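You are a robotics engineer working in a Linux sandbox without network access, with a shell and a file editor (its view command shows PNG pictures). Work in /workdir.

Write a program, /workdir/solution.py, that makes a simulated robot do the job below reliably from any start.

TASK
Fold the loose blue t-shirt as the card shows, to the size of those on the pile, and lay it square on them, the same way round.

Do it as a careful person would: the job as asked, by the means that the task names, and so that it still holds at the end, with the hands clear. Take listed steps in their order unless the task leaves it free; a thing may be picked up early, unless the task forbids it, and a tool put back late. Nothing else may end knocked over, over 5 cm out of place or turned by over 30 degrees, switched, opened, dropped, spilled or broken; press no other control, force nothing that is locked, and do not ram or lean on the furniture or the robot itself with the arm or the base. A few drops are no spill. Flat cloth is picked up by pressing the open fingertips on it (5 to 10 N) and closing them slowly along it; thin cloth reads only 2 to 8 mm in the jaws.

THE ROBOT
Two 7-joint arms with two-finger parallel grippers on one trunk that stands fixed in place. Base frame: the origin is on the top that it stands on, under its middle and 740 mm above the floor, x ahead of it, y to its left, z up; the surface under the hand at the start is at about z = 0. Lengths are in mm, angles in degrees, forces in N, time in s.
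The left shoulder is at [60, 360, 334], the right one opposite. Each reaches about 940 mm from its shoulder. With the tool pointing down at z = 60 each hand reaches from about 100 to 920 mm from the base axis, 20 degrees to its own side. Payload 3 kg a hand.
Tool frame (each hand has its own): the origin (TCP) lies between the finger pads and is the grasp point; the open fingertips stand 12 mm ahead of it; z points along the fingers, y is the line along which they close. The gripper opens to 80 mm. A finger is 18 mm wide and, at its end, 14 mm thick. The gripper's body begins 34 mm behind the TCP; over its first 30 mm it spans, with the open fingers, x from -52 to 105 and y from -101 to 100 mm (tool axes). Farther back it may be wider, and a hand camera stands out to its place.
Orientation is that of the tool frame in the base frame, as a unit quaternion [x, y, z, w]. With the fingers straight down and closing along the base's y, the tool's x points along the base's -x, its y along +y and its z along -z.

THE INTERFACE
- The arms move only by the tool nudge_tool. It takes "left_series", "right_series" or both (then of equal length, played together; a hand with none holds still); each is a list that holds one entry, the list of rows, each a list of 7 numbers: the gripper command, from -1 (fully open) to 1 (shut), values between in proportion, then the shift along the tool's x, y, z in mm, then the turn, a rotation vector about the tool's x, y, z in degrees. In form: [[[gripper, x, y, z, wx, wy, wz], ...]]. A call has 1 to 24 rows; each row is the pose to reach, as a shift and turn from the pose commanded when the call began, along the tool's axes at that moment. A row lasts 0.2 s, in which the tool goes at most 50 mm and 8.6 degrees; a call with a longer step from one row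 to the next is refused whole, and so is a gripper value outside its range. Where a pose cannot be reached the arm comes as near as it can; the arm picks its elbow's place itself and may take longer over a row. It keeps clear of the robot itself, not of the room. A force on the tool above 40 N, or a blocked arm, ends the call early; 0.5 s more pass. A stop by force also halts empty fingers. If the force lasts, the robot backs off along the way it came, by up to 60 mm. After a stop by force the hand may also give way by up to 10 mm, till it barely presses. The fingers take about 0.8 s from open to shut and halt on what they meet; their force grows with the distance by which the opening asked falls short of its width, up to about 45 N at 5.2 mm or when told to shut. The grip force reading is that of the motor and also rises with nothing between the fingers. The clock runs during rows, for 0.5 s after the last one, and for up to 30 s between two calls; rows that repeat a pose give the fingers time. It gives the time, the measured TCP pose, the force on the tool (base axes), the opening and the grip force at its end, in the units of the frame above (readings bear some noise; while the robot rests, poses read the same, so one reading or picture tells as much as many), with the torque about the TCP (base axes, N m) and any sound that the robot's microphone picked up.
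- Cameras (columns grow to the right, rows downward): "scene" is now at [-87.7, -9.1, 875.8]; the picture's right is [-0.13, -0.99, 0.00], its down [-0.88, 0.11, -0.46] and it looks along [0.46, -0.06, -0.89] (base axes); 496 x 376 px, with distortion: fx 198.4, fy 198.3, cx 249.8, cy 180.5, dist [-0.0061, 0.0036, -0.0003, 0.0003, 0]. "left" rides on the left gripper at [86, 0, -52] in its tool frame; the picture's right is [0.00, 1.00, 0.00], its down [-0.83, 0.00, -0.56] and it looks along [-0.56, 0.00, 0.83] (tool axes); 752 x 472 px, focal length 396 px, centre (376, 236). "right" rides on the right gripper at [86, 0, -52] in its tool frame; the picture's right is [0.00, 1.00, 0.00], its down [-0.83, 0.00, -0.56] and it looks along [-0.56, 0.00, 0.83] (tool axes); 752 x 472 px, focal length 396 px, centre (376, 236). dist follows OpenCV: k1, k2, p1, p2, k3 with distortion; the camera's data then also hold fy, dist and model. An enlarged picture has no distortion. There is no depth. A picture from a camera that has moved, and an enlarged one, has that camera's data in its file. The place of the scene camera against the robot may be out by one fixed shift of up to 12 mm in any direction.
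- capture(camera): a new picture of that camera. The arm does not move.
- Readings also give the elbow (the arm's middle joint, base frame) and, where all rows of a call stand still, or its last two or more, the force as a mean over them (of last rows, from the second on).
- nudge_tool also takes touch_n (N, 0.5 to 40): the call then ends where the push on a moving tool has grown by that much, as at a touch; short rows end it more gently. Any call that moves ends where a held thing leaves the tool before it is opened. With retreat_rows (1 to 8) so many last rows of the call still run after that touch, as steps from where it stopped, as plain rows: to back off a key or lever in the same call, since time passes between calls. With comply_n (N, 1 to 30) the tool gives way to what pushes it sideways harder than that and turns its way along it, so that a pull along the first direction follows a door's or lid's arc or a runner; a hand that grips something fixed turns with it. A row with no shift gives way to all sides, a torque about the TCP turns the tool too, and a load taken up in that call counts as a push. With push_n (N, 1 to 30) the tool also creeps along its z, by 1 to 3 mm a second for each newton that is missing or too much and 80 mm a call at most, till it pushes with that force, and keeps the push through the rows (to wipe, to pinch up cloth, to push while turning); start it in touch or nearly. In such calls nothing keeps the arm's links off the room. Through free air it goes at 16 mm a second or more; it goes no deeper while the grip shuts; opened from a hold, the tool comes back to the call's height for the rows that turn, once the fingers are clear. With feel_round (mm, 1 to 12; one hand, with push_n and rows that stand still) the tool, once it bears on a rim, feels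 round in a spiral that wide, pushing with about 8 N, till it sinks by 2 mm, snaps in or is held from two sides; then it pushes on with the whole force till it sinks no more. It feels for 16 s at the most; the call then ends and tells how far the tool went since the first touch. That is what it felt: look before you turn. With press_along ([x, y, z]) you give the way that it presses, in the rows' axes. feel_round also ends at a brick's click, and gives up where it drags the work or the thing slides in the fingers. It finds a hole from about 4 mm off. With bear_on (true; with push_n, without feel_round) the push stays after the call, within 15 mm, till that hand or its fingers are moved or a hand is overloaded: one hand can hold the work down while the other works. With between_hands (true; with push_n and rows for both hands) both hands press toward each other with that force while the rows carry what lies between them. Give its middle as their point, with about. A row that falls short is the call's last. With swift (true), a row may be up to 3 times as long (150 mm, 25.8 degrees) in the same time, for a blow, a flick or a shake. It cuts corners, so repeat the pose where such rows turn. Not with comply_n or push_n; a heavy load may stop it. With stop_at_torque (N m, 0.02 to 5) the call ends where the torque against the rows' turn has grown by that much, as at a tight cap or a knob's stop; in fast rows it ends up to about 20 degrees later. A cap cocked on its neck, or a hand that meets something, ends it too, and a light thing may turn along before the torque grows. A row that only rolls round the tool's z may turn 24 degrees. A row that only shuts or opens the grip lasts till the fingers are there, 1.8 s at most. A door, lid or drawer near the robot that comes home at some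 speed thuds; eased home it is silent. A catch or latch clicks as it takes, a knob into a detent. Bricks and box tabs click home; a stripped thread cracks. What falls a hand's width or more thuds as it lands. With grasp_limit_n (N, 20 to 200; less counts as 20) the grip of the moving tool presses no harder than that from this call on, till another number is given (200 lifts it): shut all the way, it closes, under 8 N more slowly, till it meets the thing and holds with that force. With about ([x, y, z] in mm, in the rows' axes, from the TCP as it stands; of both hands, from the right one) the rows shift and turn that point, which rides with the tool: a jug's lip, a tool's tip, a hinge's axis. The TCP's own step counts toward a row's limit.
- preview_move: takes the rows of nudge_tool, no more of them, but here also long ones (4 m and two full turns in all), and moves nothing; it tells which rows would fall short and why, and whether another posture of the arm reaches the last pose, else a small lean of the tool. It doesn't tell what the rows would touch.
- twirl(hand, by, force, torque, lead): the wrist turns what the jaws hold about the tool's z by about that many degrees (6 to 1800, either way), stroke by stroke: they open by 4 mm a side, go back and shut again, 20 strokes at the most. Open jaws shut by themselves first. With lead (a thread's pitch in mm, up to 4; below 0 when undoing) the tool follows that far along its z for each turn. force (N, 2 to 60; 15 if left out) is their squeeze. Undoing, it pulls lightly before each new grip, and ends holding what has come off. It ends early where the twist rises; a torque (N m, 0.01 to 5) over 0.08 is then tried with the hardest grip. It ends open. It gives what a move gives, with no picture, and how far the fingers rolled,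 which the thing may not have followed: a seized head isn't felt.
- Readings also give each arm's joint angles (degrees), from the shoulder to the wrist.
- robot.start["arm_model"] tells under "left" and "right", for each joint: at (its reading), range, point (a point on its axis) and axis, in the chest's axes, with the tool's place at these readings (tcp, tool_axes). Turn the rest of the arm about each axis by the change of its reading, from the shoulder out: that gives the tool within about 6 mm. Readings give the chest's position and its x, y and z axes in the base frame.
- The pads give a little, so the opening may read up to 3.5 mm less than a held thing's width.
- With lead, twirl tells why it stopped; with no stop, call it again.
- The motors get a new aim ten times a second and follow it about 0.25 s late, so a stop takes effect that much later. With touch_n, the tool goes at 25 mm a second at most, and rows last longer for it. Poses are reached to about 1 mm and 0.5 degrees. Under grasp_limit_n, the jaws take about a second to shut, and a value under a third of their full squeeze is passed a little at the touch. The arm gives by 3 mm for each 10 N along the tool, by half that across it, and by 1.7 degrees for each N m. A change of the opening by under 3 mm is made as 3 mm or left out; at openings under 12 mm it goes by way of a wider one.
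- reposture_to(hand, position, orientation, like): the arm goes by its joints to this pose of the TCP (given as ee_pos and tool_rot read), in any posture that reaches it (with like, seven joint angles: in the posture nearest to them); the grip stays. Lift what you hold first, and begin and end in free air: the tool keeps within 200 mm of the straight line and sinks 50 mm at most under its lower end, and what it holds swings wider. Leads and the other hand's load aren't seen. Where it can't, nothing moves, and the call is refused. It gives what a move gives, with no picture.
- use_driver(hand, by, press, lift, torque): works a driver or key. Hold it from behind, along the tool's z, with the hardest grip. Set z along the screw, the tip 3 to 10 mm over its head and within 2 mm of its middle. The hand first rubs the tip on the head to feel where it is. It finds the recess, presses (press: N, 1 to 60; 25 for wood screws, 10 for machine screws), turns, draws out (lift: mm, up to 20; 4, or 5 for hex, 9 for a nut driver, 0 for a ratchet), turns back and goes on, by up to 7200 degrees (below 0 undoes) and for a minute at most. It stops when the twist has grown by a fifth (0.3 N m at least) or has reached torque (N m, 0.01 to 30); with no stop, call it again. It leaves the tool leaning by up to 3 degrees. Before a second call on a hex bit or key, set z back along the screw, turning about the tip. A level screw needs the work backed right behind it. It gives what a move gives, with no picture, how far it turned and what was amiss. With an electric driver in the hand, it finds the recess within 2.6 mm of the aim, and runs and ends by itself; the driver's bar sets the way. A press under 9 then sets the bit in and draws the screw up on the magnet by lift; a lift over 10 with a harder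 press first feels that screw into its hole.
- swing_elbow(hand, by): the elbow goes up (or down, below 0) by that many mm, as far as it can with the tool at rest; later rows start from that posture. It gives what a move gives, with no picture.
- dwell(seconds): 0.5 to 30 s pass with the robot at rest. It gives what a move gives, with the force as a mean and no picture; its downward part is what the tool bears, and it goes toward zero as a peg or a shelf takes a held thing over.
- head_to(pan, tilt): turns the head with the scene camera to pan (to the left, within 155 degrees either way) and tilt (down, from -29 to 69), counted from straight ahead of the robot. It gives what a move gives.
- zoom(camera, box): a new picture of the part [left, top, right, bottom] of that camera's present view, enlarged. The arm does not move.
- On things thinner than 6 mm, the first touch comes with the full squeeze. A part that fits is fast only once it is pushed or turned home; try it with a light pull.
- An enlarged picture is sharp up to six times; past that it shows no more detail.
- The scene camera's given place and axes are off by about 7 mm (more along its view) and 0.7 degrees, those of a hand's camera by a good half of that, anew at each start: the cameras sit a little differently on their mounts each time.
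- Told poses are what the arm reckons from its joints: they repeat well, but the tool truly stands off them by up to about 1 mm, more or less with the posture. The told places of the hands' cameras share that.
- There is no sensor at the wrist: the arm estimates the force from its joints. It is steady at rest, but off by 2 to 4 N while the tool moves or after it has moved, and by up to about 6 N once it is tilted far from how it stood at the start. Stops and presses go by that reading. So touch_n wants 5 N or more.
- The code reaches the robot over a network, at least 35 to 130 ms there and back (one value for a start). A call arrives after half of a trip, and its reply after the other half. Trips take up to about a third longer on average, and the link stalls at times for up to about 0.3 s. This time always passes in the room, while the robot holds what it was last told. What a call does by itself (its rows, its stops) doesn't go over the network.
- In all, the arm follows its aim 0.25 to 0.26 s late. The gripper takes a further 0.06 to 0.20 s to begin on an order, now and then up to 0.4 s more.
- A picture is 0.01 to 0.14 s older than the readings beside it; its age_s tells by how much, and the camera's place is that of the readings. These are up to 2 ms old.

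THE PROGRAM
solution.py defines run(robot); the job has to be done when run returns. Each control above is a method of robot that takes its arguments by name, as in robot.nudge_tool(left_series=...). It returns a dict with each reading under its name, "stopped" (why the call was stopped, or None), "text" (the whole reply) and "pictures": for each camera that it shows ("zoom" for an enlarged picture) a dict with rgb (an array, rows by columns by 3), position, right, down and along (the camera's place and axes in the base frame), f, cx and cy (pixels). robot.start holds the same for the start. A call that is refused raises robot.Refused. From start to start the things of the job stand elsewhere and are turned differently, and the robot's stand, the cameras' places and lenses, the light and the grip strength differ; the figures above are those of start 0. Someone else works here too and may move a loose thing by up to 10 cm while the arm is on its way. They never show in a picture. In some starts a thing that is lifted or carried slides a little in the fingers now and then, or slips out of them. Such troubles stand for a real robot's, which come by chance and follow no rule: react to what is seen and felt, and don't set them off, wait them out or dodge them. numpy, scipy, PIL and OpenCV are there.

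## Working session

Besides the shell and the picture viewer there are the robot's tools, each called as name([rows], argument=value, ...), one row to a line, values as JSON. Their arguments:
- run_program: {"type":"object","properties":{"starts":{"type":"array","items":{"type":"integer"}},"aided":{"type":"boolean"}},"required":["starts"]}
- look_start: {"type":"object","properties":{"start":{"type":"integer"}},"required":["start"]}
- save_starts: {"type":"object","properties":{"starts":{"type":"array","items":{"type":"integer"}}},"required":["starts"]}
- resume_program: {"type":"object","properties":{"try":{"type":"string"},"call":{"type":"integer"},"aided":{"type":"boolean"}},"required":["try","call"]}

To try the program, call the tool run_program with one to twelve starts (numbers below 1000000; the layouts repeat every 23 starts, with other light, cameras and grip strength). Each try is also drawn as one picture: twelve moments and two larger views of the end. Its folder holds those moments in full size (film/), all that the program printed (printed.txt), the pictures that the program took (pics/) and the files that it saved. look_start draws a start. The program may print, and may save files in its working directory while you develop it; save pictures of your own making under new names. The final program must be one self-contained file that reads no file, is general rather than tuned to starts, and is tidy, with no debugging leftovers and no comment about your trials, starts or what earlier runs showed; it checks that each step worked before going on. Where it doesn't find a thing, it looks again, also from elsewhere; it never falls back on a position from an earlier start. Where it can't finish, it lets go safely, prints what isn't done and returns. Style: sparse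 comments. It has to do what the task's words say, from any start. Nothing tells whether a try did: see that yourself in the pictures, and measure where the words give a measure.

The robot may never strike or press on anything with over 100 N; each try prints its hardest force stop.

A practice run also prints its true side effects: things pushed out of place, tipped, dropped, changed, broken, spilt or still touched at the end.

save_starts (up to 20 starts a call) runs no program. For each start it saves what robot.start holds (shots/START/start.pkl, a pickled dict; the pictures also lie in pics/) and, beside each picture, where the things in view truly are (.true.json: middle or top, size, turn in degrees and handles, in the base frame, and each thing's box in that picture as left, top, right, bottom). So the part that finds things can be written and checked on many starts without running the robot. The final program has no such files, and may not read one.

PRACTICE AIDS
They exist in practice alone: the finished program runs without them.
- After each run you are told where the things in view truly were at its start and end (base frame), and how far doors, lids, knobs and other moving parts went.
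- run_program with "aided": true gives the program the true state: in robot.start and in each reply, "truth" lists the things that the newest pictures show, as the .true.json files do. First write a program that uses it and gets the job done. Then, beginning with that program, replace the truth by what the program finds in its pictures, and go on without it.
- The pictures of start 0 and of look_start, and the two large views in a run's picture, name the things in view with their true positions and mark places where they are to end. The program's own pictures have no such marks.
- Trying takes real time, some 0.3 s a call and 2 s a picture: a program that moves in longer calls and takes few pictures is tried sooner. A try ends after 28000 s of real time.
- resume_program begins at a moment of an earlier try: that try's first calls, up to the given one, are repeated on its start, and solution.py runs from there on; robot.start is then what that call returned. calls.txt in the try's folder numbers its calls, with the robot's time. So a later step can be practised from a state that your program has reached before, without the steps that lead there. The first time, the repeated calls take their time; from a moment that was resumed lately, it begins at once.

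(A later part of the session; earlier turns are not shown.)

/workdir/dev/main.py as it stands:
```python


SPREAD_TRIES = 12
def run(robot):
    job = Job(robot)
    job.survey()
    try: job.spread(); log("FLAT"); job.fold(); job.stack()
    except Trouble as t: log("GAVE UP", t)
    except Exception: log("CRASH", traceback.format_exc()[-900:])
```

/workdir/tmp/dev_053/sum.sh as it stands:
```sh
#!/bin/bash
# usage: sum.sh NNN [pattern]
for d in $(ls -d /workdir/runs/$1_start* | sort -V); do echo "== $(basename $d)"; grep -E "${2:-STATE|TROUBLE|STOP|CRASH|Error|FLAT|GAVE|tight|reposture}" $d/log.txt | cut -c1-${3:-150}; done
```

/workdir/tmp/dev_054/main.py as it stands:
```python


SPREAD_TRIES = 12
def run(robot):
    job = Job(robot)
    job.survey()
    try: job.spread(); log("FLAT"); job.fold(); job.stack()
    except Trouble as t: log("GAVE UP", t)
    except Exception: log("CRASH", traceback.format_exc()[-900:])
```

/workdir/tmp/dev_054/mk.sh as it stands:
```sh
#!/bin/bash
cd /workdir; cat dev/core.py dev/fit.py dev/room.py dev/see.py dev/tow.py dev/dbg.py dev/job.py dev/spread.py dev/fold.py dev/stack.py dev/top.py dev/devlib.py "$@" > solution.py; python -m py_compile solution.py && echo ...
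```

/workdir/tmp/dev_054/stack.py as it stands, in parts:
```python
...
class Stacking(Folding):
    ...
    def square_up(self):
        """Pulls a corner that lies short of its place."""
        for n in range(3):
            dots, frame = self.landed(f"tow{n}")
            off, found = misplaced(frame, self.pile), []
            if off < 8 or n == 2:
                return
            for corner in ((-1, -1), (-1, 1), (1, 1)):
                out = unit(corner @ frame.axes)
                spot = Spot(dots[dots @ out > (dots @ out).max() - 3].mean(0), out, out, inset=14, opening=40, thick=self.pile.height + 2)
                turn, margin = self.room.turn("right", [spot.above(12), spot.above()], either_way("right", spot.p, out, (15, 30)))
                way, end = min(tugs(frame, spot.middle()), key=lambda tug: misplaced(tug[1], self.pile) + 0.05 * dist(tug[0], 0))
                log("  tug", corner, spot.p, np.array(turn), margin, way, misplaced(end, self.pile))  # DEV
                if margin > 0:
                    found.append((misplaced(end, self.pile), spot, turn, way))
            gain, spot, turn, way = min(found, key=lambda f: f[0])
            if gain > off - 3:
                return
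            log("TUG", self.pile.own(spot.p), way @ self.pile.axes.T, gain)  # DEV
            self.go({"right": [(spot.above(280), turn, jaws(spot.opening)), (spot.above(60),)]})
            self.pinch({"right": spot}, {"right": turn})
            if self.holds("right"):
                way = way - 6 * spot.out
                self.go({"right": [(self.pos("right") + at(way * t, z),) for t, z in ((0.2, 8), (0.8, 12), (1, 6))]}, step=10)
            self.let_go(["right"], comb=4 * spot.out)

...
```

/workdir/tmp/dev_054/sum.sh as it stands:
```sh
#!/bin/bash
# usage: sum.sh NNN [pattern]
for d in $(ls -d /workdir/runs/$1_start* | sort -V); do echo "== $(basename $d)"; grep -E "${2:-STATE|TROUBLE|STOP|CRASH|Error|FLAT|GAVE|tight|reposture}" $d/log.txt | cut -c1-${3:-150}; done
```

View /workdir/tmp/m.png

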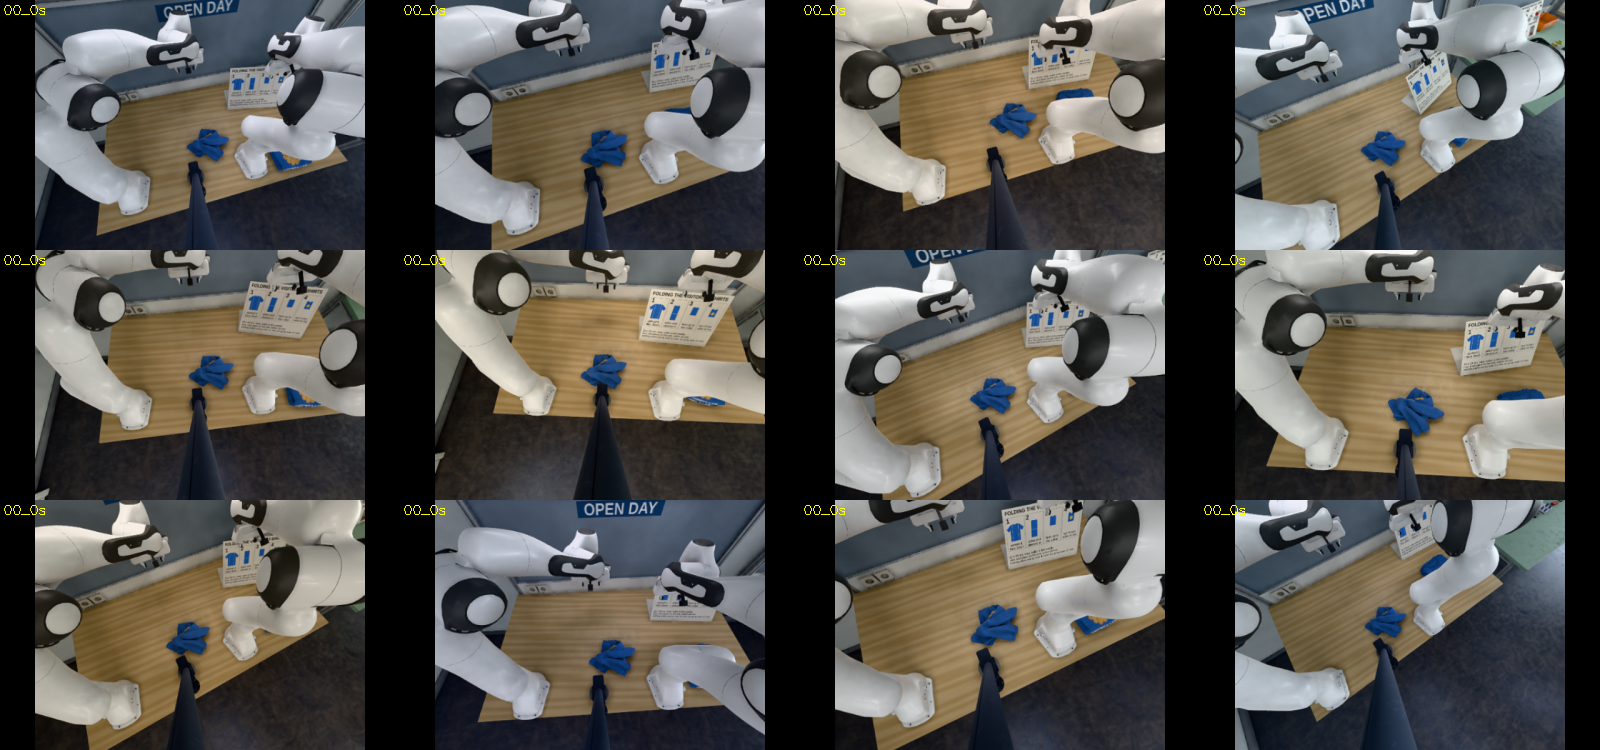

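```bash
cd /workdir; dev/sum.sh 054 "LANDED|END|TUG|PACK" 140 | sed 's/ \[(.*//' ; cat tmp/t34.py; cat dev/ends.py
```

```text
== 054_start46
PACK [214.6, 478.0] 0.93
PACK [228.0, 244.0] 0.92
289.3 LANDED tow0 [-13.0, 12.9] -8.13 [235.9, 256.5] 30.39
   END [[-143, 83], [64, 140], [85, -80], [-99, -113]] top 98.0 []
TUG [59.5, 136.9] [25.7, -7.2] 14.77
308.8 LANDED tow1 [-15.9, 13.1] -3.43 [237.6, 249.2] 23.07
   END [[-143, 84], [63, 140], [84, -78], [-96, -112]] top 98.0 []
TUG [61.3, 133.1] [10.1, -3.2] 14.09
327.5 LANDED tow2 [-15.6, 13.0] -2.73 [239.2, 248.7] 21.2
   END [[-141, 89], [64, 139], [84, -74], [-95, -110]] top 100.0 []
== 054_start49
PACK [216.2, 382.5] 0.96
== 054_start52
PACK [217.9, 477.3] 0.91
PACK [238.0, 238.0] 0.93
296.0 LANDED tow0 [-31.1, -16.6] -12.86 [328.4, 269.7] 59.45
   END [[-115, -110], [-63, 122], [128, 87], [83, -126]] top 97.0
TUG [115.4, 69.1] [46.6, -27.7] 12.92
314.4 LANDED tow1 [-31.7, -16.5] -12.53 [328.0, 269.2] 59.22
   END [[-115, -110], [-63, 122], [127, 86], [83, -126]] top 97.0
TUG [115.0, 67.7] [46.9, -9.0] 13.18
332.6 LANDED tow2 [-31.8, -14.0] -12.41 [327.4, 273.8] 59.03
   END [[-115, -109], [-63, 122], [127, 86], [83, -126]] top 97.0
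== 054_start53
PACK [213.4, 485.4] 0.93
PACK [219.9, 244.1] 0.95
432.6 LANDED tow0 [4.8, -1.2] -0.71 [214.0, 248.4] 6.27
   END [[-98, -118], [-92, 121], [101, 126], [98, -107]] top 106.0
== 054_start55
PACK [221.8, 362.8] 0.94
== 054_start57
PACK [255.8, 214.0] 0.6
278.6 LANDED tow0 [-75.5, 8.1] -0.86 [103.0, 236.2] 77.24
   END [[-95, 126], [122, 108], [90, -115], [-115, -103]] top 99.0
TUG [-52.8, 120.6] [6.0, 47.6] 71.21
301.5 LANDED tow1 [-7.6, 29.9] 13.82 [251.7, 227.7] 57.11
   END [[-113, 141], [137, 106], [69, -105], [-130, -48]] top 103.0
TUG [-125.8, -48.7] [15.9, -44.5] 12.87
324.1 LANDED tow2 [-14.6, 3.8] 8.13 [253.4, 243.8] 32.01
   END [[-95, 137], [125, 108], [83, -111], [-114, -99]] top 98.0
== 054_start58
PACK [210.0, 478.0] 0.93
PACK [220.0, 252.0] 0.8
295.1 LANDED tow0 [-2.0, 1.0] 0.0 [236.0, 258.0] 2.0
   END [[-108, 129], [105, 122], [88, -118], [-111, -114]] top 98.0 []
== 054_start60
PACK [219.6, 239.6] 0.93
264.3 LANDED tow0 [-6.2, 9.0] -2.86 [220.9, 245.5] 14.13
   END [[-90, -109], [-110, 124], [94, 128], [104, -91]] top 100.0
TUG [84.6, 125.1] [9.1, -3.1] 9.98
283.5 LANDED tow1 [-4.2, 10.4] -2.44 [222.9, 244.0] 14.8
   END [[-90, -105], [-109, 126], [86, 135], [105, -89]] top 99.0
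TUG [-88.4, -107.6] [-7.6, 1.1] 9.27
306.2 LANDED tow2 [-7.7, 11.2] -3.69 [224.5, 244.4] 17.86
   END [[-96, -107], [-110, 125], [86, 134], [98, -95]] top 100.0
== 054_start61
PACK [213.0, 486.5] 0.94
PACK [222.0, 235.3] 0.93
290.1 LANDED tow0 [1.2, 3.0] -2.45 [223.3, 231.8] 7.36
   END [[-98, -112], [-111, 117], [101, 127], [99, -105]] top 97.0
== 054_start62
PACK [223.0, 247.2] 0.95
261.9 LANDED tow0 [-2.4, 8.9] -2.05 [231.7, 246.6] 12.56
   END [[-95, -115], [-92, 127], [105, 132], [106, -97]] top 103.0
TUG [-92.4, -111.6] [-6.2, -0.1] 7.61
290.0 LANDED tow1 [-5.8, 6.9] -1.04 [234.9, 248.3] 8.79
   END [[-96, -112], [-92, 127], [106, 131], [101, -101]] top 105.0
== 054_start64
PACK [218.7, 236.1] 0.93
261.5 LANDED tow0 [-9.3, 13.3] -4.09 [224.7, 246.5] 20.75
   END [[-109, 118], [70, 146], [101, -72], [-100, -109]] top 101.0
TUG [-98.0, -108.0] [-10.5, 4.4] 14.71
282.9 LANDED tow1 [-14.8, 10.8] -4.09 [227.7, 243.9] 23.29
   END [[-111, 116], [72, 144], [91, -80], [-110, -107]] top 101.0
TUG [66.4, 135.8] [10.7, -3.7] 12.61
300.2 LANDED tow2 [-18.8, 5.5] -2.49 [230.4, 242.9] 23.98
   END [[-117, 111], [69, 131], [91, -81], [-108, -112]] top 101.0
== 054_start68
PACK [216.0, 244.0] 0.92
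276.3 LANDED tow0 [-0.4, -3.4] 6.34 [221.3, 245.8] 15.16
   END [[-99, -112], [-82, 127], [124, 105], [90, -121]] top 100.0
TUG [119.2, 101.0] [-9.2, 16.2] 4.25
302.1 LANDED tow1 [4.0, 7.0] 0.0 [216.0, 246.0] 7.0
   END [[-89, -112], [-82, 128], [112, 116], [101, -109]] top 101.0
exec(open('/workdir/dev/off.py').read()); exec(open('/workdir/dev/see.py').read()); import pickle,time
ims=[]
for f in sys.argv[2:]:
    try: d=pickle.load(open(f+f'/{sys.argv[1]}.pkl','rb'))
    except FileNotFoundError: continue
    P=Pile(pickle.load(open(f+'/pile.pkl','rb'))['pics']); pics=d['pics']; dots=P.load(pics); F,size=box_frame(dots,P.heading)
    t=[t for t in d['truth'] if t['name']=='blue t-shirt'][0]; c=np.array(t['corners'])[:,:2]; T,ts=box_frame(c,P.heading)
    print(f[5:],P.own(F.origin).round(),round(F.heading-P.heading,1),size.round(),'truth',P.own(c.mean(0)).round(),round(T.heading-P.heading,1),ts.round())
    xy=grid(P,170); xy=cv2.resize(xy,None,fx=1.5,fy=1.5)[::-1,::-1]
    im=cv2.remap(np.asarray(pics[0]['rgb']),project(pics[0],np.dstack([xy,np.full(xy.shape[:2],P.height+12)])).astype(np.float32),None,cv2.INTER_LINEAR)[:,:,::-1].astype(float)
    im=(im*170/np.median(im[100:150,100:150,0]+im[60:110,100:150,0])*1.6).clip(0,255).astype(np.uint8); px=lambda p:np.round(128-P.own(p)*.75).astype(np.int32)
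    cv2.polylines(im,[cv2.convexHull(px(dots))],True,(0,255,255)); cv2.polylines(im,[px(F.table(np.array([(1,1),(1,-1),(-1,-1),(-1,1)])*size/2))],True,(0,0,255)); ims.append(im)
ims+=[ims[0]*0]*(-len(ims)%6); cv2.imwrite('tmp/m.png',np.vstack([np.hstack(ims[i:i+6]) for i in range(0,len(ims),6)]))
# usage: ends.py cols tag dirs... ; package on the pile in the pile's frame, with heights
import sys; exec(open('/workdir/dev/off.py').read()); exec(open('/workdir/dev/see.py').read()); import pickle, os
cols=int(sys.argv[1]); ims=[]
for f in sys.argv[3:]:
    if not os.path.exists(f+f'/{sys.argv[2]}.pkl'): continue
    d=pickle.load(open(f+f'/{sys.argv[2]}.pkl','rb')); P=Frame(*d['pile'][:2]); H=d['pile'][2]; pics=d['pics']
    g=np.arange(180,-180,-2.0); xy=P.table(np.stack(np.meshgrid(g[10:-10],g),-1)); Z=relief(pics,xy,np.arange(-10,140,2.0))+4
    g=np.arange(180,-180,-1.0); xy=P.table(np.stack(np.meshgrid(g[20:-20],g),-1))
    im=cv2.remap(np.asarray(pics[0]['rgb']),project(pics[0],np.dstack([xy,np.full(xy.shape[:2],H+12)])).astype(np.float32),None,cv2.INTER_CUBIC)[:,:,::-1].astype(np.float32)
    b=warmth(im[:,:,::-1])<-0.3; m=np.median(im[...,0][b]); im=np.where(b[...,None],im*(im[...,0]/m)[...,None]**1.2*170/m,im*0.8).clip(0,255).astype(np.uint8)
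    col=cv2.resize(cv2.applyColorMap(np.clip((Z-H)*255/50,0,255).astype(np.uint8),cv2.COLORMAP_JET),(160,180)); col[~(cv2.resize(ndi.binary_fill_holes(b).astype(np.uint8),(160,180))>0)]=0
    cv2.rectangle(im,(160-107,180-122),(160+107,180+122),(0,255,0),1); cv2.putText(im,f.split('start')[-1],(2,14),0,.5,(0,255,255),1)
    for t in d['truth'] or []:
        if t['name']=='blue t-shirt':
            for p in t['corners']: v,u=P.own(p); cv2.circle(im,(int(160-v),int(180-u)),2,(0,0,255),-1)
    ims.append(np.hstack([im,np.vstack([col,col*0])]) if os.environ.get('Z') else im)
ims+=[ims[0]*0]*(-len(ims)%cols)
if os.path.exists('/workdir/tmp/m.png'): os.remove('/workdir/tmp/m.png')
cv2.imwrite('/workdir/tmp/m.png',np.vstack([np.hstack(ims[i:i+cols]) for i in range(0,len(ims),cols)]))
```

```bash
cd /workdir; Z=1 python dev/ends.py 3 tow0 $(for s in 46 53 57 58 60 61 62 64 68; do echo runs/054_start$s; done)
```

```text
(no output)
```

View /workdir/tmp/m.png

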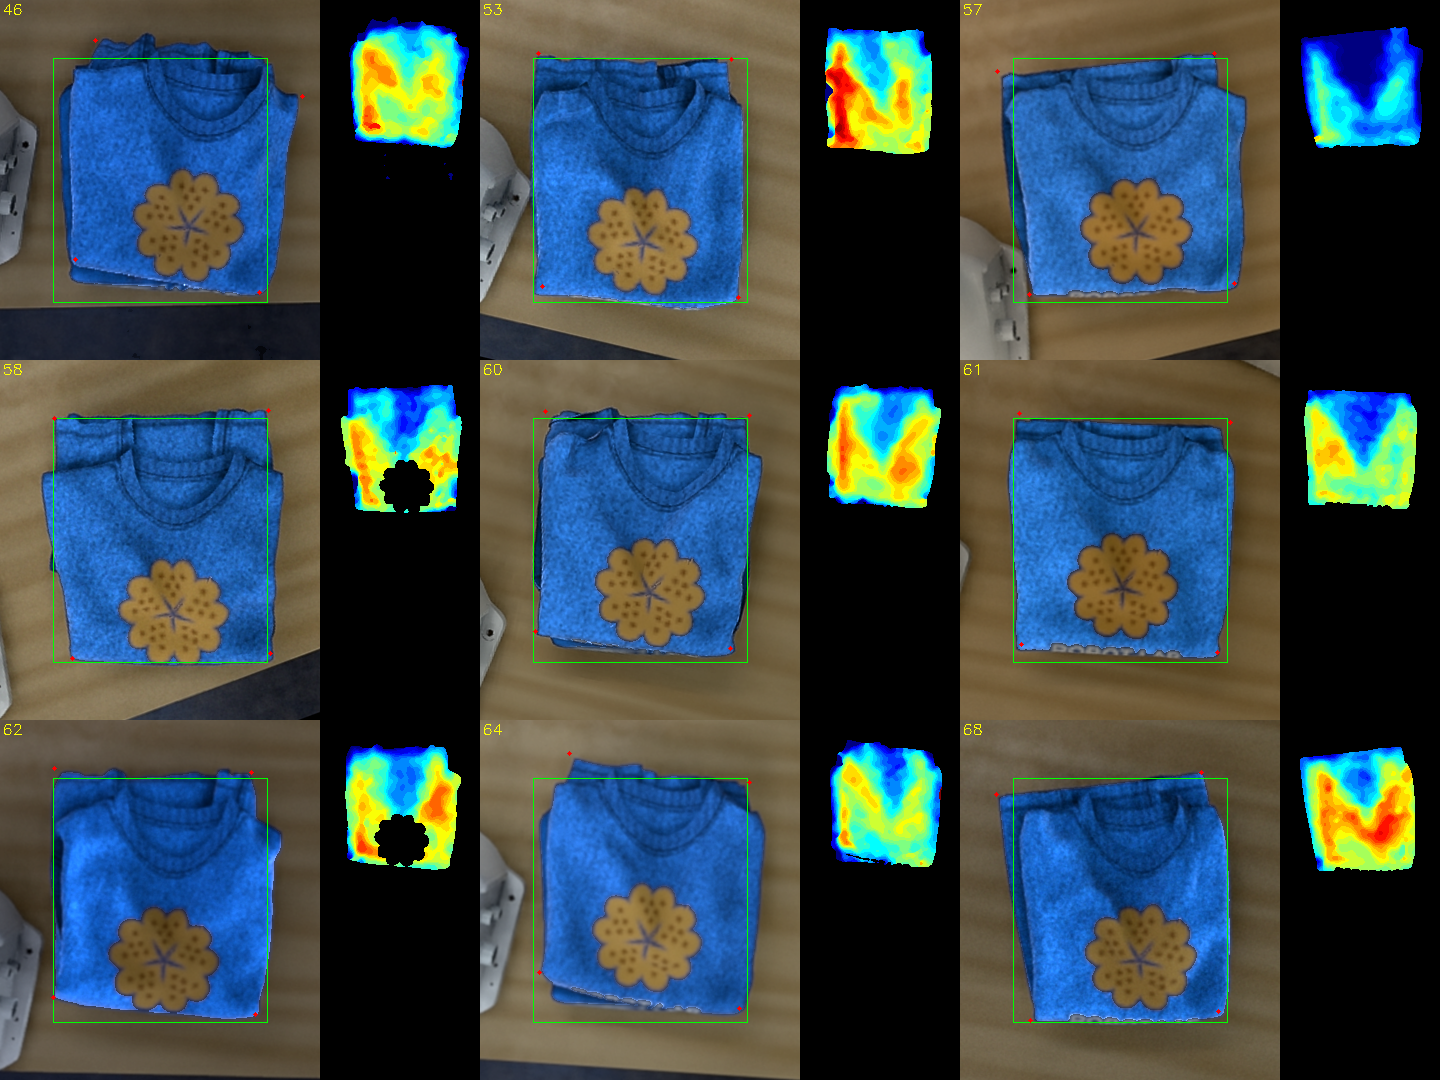

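```bash
cd /workdir; sed -i 's/if off < 8 or n == 2:/if off < 14 or n == 2:/' dev/stack.py; dev/mk.sh dev/main.py; cat dev/mock.py | head -60; python dev/mock.py 0 runs/052_start9/k03_s1.pkl T2 flat half strip pack; tail -25 tmp/mock/log.txt | cut -c1-200
```

```text
ok
"""usage: mock.py startK world... ; world = png (crop 50:560 top view) | pkl | m:png (mirrored) | flat | strip | half | pack"""
import sys, os, pickle, shutil, runpy, numpy as np, cv2
from scipy.spatial.transform import Rotation as Rot
os.chdir('/workdir'); G = runpy.run_path('solution.py'); MAP, top_view, map_px, Frame, HALF = (G[k] for k in ('MAP', 'top_view', 'map_px', 'Frame', 'HALF'))
K = int(sys.argv[1]); S = pickle.load(open(f'runs/041_start{K}/survey.pkl', 'rb')); START = pickle.load(open(f'shots/{K}/start.pkl', 'rb'))
wall = G['find_wall'](S['over'][0])
def poly(im, P, c=(25, 62, 120)): cv2.fillPoly(im, [np.round(map_px(np.array(P, float)) * 8).astype(np.int32)], c, cv2.LINE_AA, 3); return im
def empty():
    im = np.zeros((470, 820, 3), np.uint8); im[:] = (150, 120, 80); im[MAP[..., 0] > wall] = 150; return im
def world(n):
    f = Frame((wall - 535, 5), 1.5); full = np.vstack([HALF, HALF[::-1] * [-1, 1]])
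    if n == 'flat': return poly(empty(), f.table(full))
    if n in ('half', 'halfr'): return poly(empty(), f.table(np.c_[np.clip(full[:, 0], *((-999, 104) if n == 'half' else (-104, 999))), full[:, 1]]))
    if n == 'T2': return poly(empty(), f.table(np.c_[full[:, 0], np.maximum(full[:, 1], 112)]))
    if n == 'strip': return poly(empty(), f.table(np.c_[np.clip(full[:, 0], -104, 104), full[:, 1]]))
    if n == 'pack': return poly(empty(), f.table([(104, 236), (104, 472), (-104, 472), (-104, 236)]))
    if n.endswith('pkl'): return top_view(pickle.load(open(n, 'rb'))['pic'])
    im = empty(); a = cv2.imread(n.split(':')[-1])[:, :, ::-1]; im[:a.shape[0], 50:50 + a.shape[1]] = a
    return np.roll(im[:, ::-1], -119 - 105, 1).copy() if n.startswith('m:') else im
W = [top_view(S['over'][0])] + [world(n) for n in sys.argv[2:]]
class Robot:
    class Refused(Exception): pass
    def __init__(s):
        s.start = START; s.r = {k: v for k, v in START.items() if k != 'pictures'}; s.i = 0; s.n = 0; s.r['stopped'] = None; s.r['text'] = ''; s.g = dict(left=-1, right=-1)
    def nudge_tool(s, touch_n=None, **k):
        rel = False; s.r['stopped'] = None
        for h in s.g:
            if h + '_series' not in k: continue
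            rows = np.array(k[h + '_series'][0]); assert len(rows) <= 24; d = np.diff(np.vstack([np.zeros(7), rows]), axis=0)
            assert np.linalg.norm(d[:, 1:4], axis=1).max() <= 50, 'step'
            R = Rot.from_rotvec(np.vstack([np.zeros(3), rows[:, 4:]]), degrees=True); assert np.degrees((R[:-1].inv() * R[1:]).magnitude()).max() <= 8.6, 'turn'
            assert np.abs(rows[:, 0]).max() <= 1
            q = Rot.from_quat(s.r[h + '_tool_rot']); p = s.r[h + '_ee_pos'] + q.apply(rows[-1, 1:4])
            if touch_n and p[1] < -400 and p[2] < 74 and rows[-1, 0] > 0.5: p[2] = 74; s.r['stopped'] = 'touch: as much as was asked'
            Rr = (q * R).as_matrix(); yw = np.degrees(np.unwrap(np.r_[np.arctan2(-q.as_matrix()[1, 0], -q.as_matrix()[0, 0]), np.arctan2(-Rr[:, 1, 0], -Rr[:, 0, 0])]))
            j = list(s.r[h + '_joint angles']); j[6] += G['SIDE'][h] * (yw[-1] - yw[0]); s.r[h + '_joint angles'] = j
            s.r[h + '_ee_pos'] = p.round(1).tolist(); s.r[h + '_tool_rot'] = (q * R[-1]).as_quat().tolist()
            rel |= s.g[h] == 1 and rows[-1, 0] < 1; s.g[h] = rows[-1, 0]; s.r[h + '_grip_width'] = max(3, (1 - s.g[h]) * 40)
        s.i += rel; s.r['t'] = round(s.r['t'] + .2 * len(rows) + .6, 1); return dict(s.r)
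    def reposture_to(s, hand, position, orientation, like=None):
        s.r[hand + '_joint angles'] = like; s.r[hand + '_ee_pos'] = position; s.r[hand + '_tool_rot'] = orientation; return dict(s.r)
    def swing_elbow(s, hand, by): return dict(s.r)
    def dwell(s, seconds): return dict(s.r)
    def capture(s, camera):
        s.n += 1; q = Rot.from_quat(s.r[camera + '_tool_rot'])
        if s.n == 2 or (camera == 'right' and np.allclose(s.r['right_ee_pos'], [270, -400, 500], atol=2)): return dict(pictures={camera: S['card'][0]})
        pic = dict(position=s.r[camera + '_ee_pos'] + q.apply([86, 0, -52]), right=q.apply([0, 1, 0]), down=q.apply([-.829, 0, -.559]), along=q.apply([-.559, 0, .829]), f=396, cx=376, cy=236)
        w = W[min(s.i, len(W) - 1)]; z = 3
        if s.g['left'] == 1 and s.g['right'] < 1 and s.r['left_ee_pos'][1] > 280:
            p = np.array(s.r['left_ee_pos'][:2]); f = Frame(p, G['heading']([270, -110] - p)); w = poly(empty(), f.table([(0, 0), (90, 400), (0, 540), (-90, 400)]))
        if pic['position'][1] < -430 and s.g[camera] < 1: w = top_view(S['pile0'][0], 54); z = 54
        v, u = np.indices((472, 752)); d = pic['along'] + ((u - 375.5) / 396)[..., None] * pic['right'] + ((v - 235.5) / 396)[..., None] * pic['down']
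        P = pic['position'] + d * ((z - pic['position'][2]) / np.minimum(d[..., 2], -1e-3))[..., None]
        pic['rgb'] = cv2.remap(w, map_px(P[..., :2]).astype(np.float32), None, cv2.INTER_LINEAR); return dict(pictures={camera: pic})
shutil.rmtree('tmp/mock', ignore_errors=True); os.makedirs('tmp/mock'); os.chdir('tmp/mock')
G['run'](Robot())
  take left [192.2, 102.9] [-133.5, 26.0] 13.31
  take right [190.1, -83.0] [136.5, 26.0] 19.36
  pinch 150.8 {'left': ([192.2, 102.9, 17.6], 3, 0.0), 'right': ([190.1, -83.0, 17.6], 3, 0.0)}
  span 185.84 [91.8, -93.9] [43.2, 36.3] 470.98 [[584.6, 113.2], [596.4, -72.3]] [614.2, 609.8]
PACK [215.7, 244.9] 1.0
room 674.0 [416.4, -339.7] -10.3
pile [23.5, -593.8] -1.13 60.0 []
  take right [380.0, -83.4] [-43.5, 0.0] 41.25
  fine right [18.0, 6.0] [20.0, 8.0]
  take right [400.0, -75.4] [-43.5, 0.0] 43.06
  pinch 174.4 {'right': ([400.0, -75.4, 16.4], 3, 0.0)}
TOW [502.3, 17.5] 1.47 [215.7, 244.9] [-90.2, -104.6] [-75.0, -688.2] 879.3
190.8 LANDED tow0 [-59.9, -90.5] 14.04 [19.9, 9.7] 118.25
  tug (-1, -1) [-68.8, -659.7] [-32.1, -24.0] 17.07 [44.9, 17.1] 72.6
  tug (-1, 1) [-65.5, -658.1] [-122.1, -6.0] 17.69 [-1.1, 1.7] 119.09
  tug (1, 1) [-68.5, -644.4] [-32.1, -12.0] 14.54 [-0.4, -2.0] 118.83
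TUG [-67.7, -91.0] [18.0, 44.5] 72.6
  pinch 196.6 {'right': ([-61.4, -647.8, 75.0], 3, 0.0)}
206.6 LANDED tow1 [-60.0, -91.0] 45.0 [15.6, 12.7] 195.69
  tug (-1, -1) [-67.8, -660.6] [-181.1, -18.0] 19.35 [42.3, 22.9] 149.55
  tug (-1, 1) [-64.9, -653.5] [-91.1, -6.0] 18.24 [-1.5, 1.4] 196.82
  tug (1, 1) [-69.5, -643.5] [-181.1, -12.0] 18.37 [11.3, -14.1] 186.83
TUG [-68.5, -90.0] [23.7, 41.9] 149.55
  pinch 216.2 {'right': ([-67.6, -646.5, 74.6], 3, 0.0)}
229.6 LANDED tow2 [-59.8, -91.6] 8.13 [28.0, 11.6] 106.91
```

```bash
cd /workdir; ls dev; wc -l dev/*.py solution.py
```

```text
big.py
core.py
dbg.py
devlib.py
e1.py
e10.py
e11.py
e12.py
e13.py
e14.py
e15.py
e16.py
e17.py
e18.py
e19.py
e2.py
e20.py
e21.py
e22.py
e23.py
e24.py
e25.py
e26.py
e27.py
e28.py
e29.py
e3.py
e30.py
e31.py
e32.py
e33.py
e4.py
e5.py
e6.py
e7.py
e8.py
e9.py
ed.py
ends.py
f1.py
f2.py
fit.py
fold.py
ik.py
job.py
job_old.py
lib0.py
lib1.py
main.py
mk.sh
mock.py
mont.py
off.py
r1.py
room.py
rows.py
scan.py
see.py
spread.py
spread_old.py
stack.py
sum.sh
top.py
tow.py
tr.sh
    16 dev/big.py
   220 dev/core.py
    35 dev/dbg.py
    13 dev/devlib.py
    20 dev/e1.py
    64 dev/e10.py
    58 dev/e11.py
    23 dev/e12.py
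    66 dev/e13.py
    52 dev/e14.py
    38 dev/e15.py
    55 dev/e16.py
    10 dev/e17.py
    25 dev/e18.py
    31 dev/e19.py
    23 dev/e2.py
     3 dev/e20.py
     5 dev/e21.py
    24 dev/e22.py
    23 dev/e23.py
    15 dev/e24.py
     6 dev/e25.py
    29 dev/e26.py
    13 dev/e27.py
    20 dev/e28.py
     8 dev/e29.py
    23 dev/e3.py
    16 dev/e30.py
    13 dev/e31.py
    26 dev/e32.py
    20 dev/e33.py
    49 dev/e4.py
    28 dev/e5.py
    25 dev/e6.py
    27 dev/e7.py
    88 dev/e8.py
    47 dev/e9.py
     7 dev/ed.py
    19 dev/ends.py
    50 dev/f1.py
    61 dev/f2.py
   121 dev/fit.py
   125 dev/fold.py
    43 dev/ik.py
   196 dev/job.py
   114 dev/job_old.py
    90 dev/lib0.py
    79 dev/lib1.py
     9 dev/main.py
    56 dev/mock.py
    16 dev/mont.py
     8 dev/off.py
     2 dev/r1.py
    59 dev/room.py
    13 dev/rows.py
    27 dev/scan.py
   115 dev/see.py
   150 dev/spread.py
   148 dev/spread_old.py
    98 dev/stack.py
     9 dev/top.py
    46 dev/tow.py
  1196 solution.py
  4114 total
```

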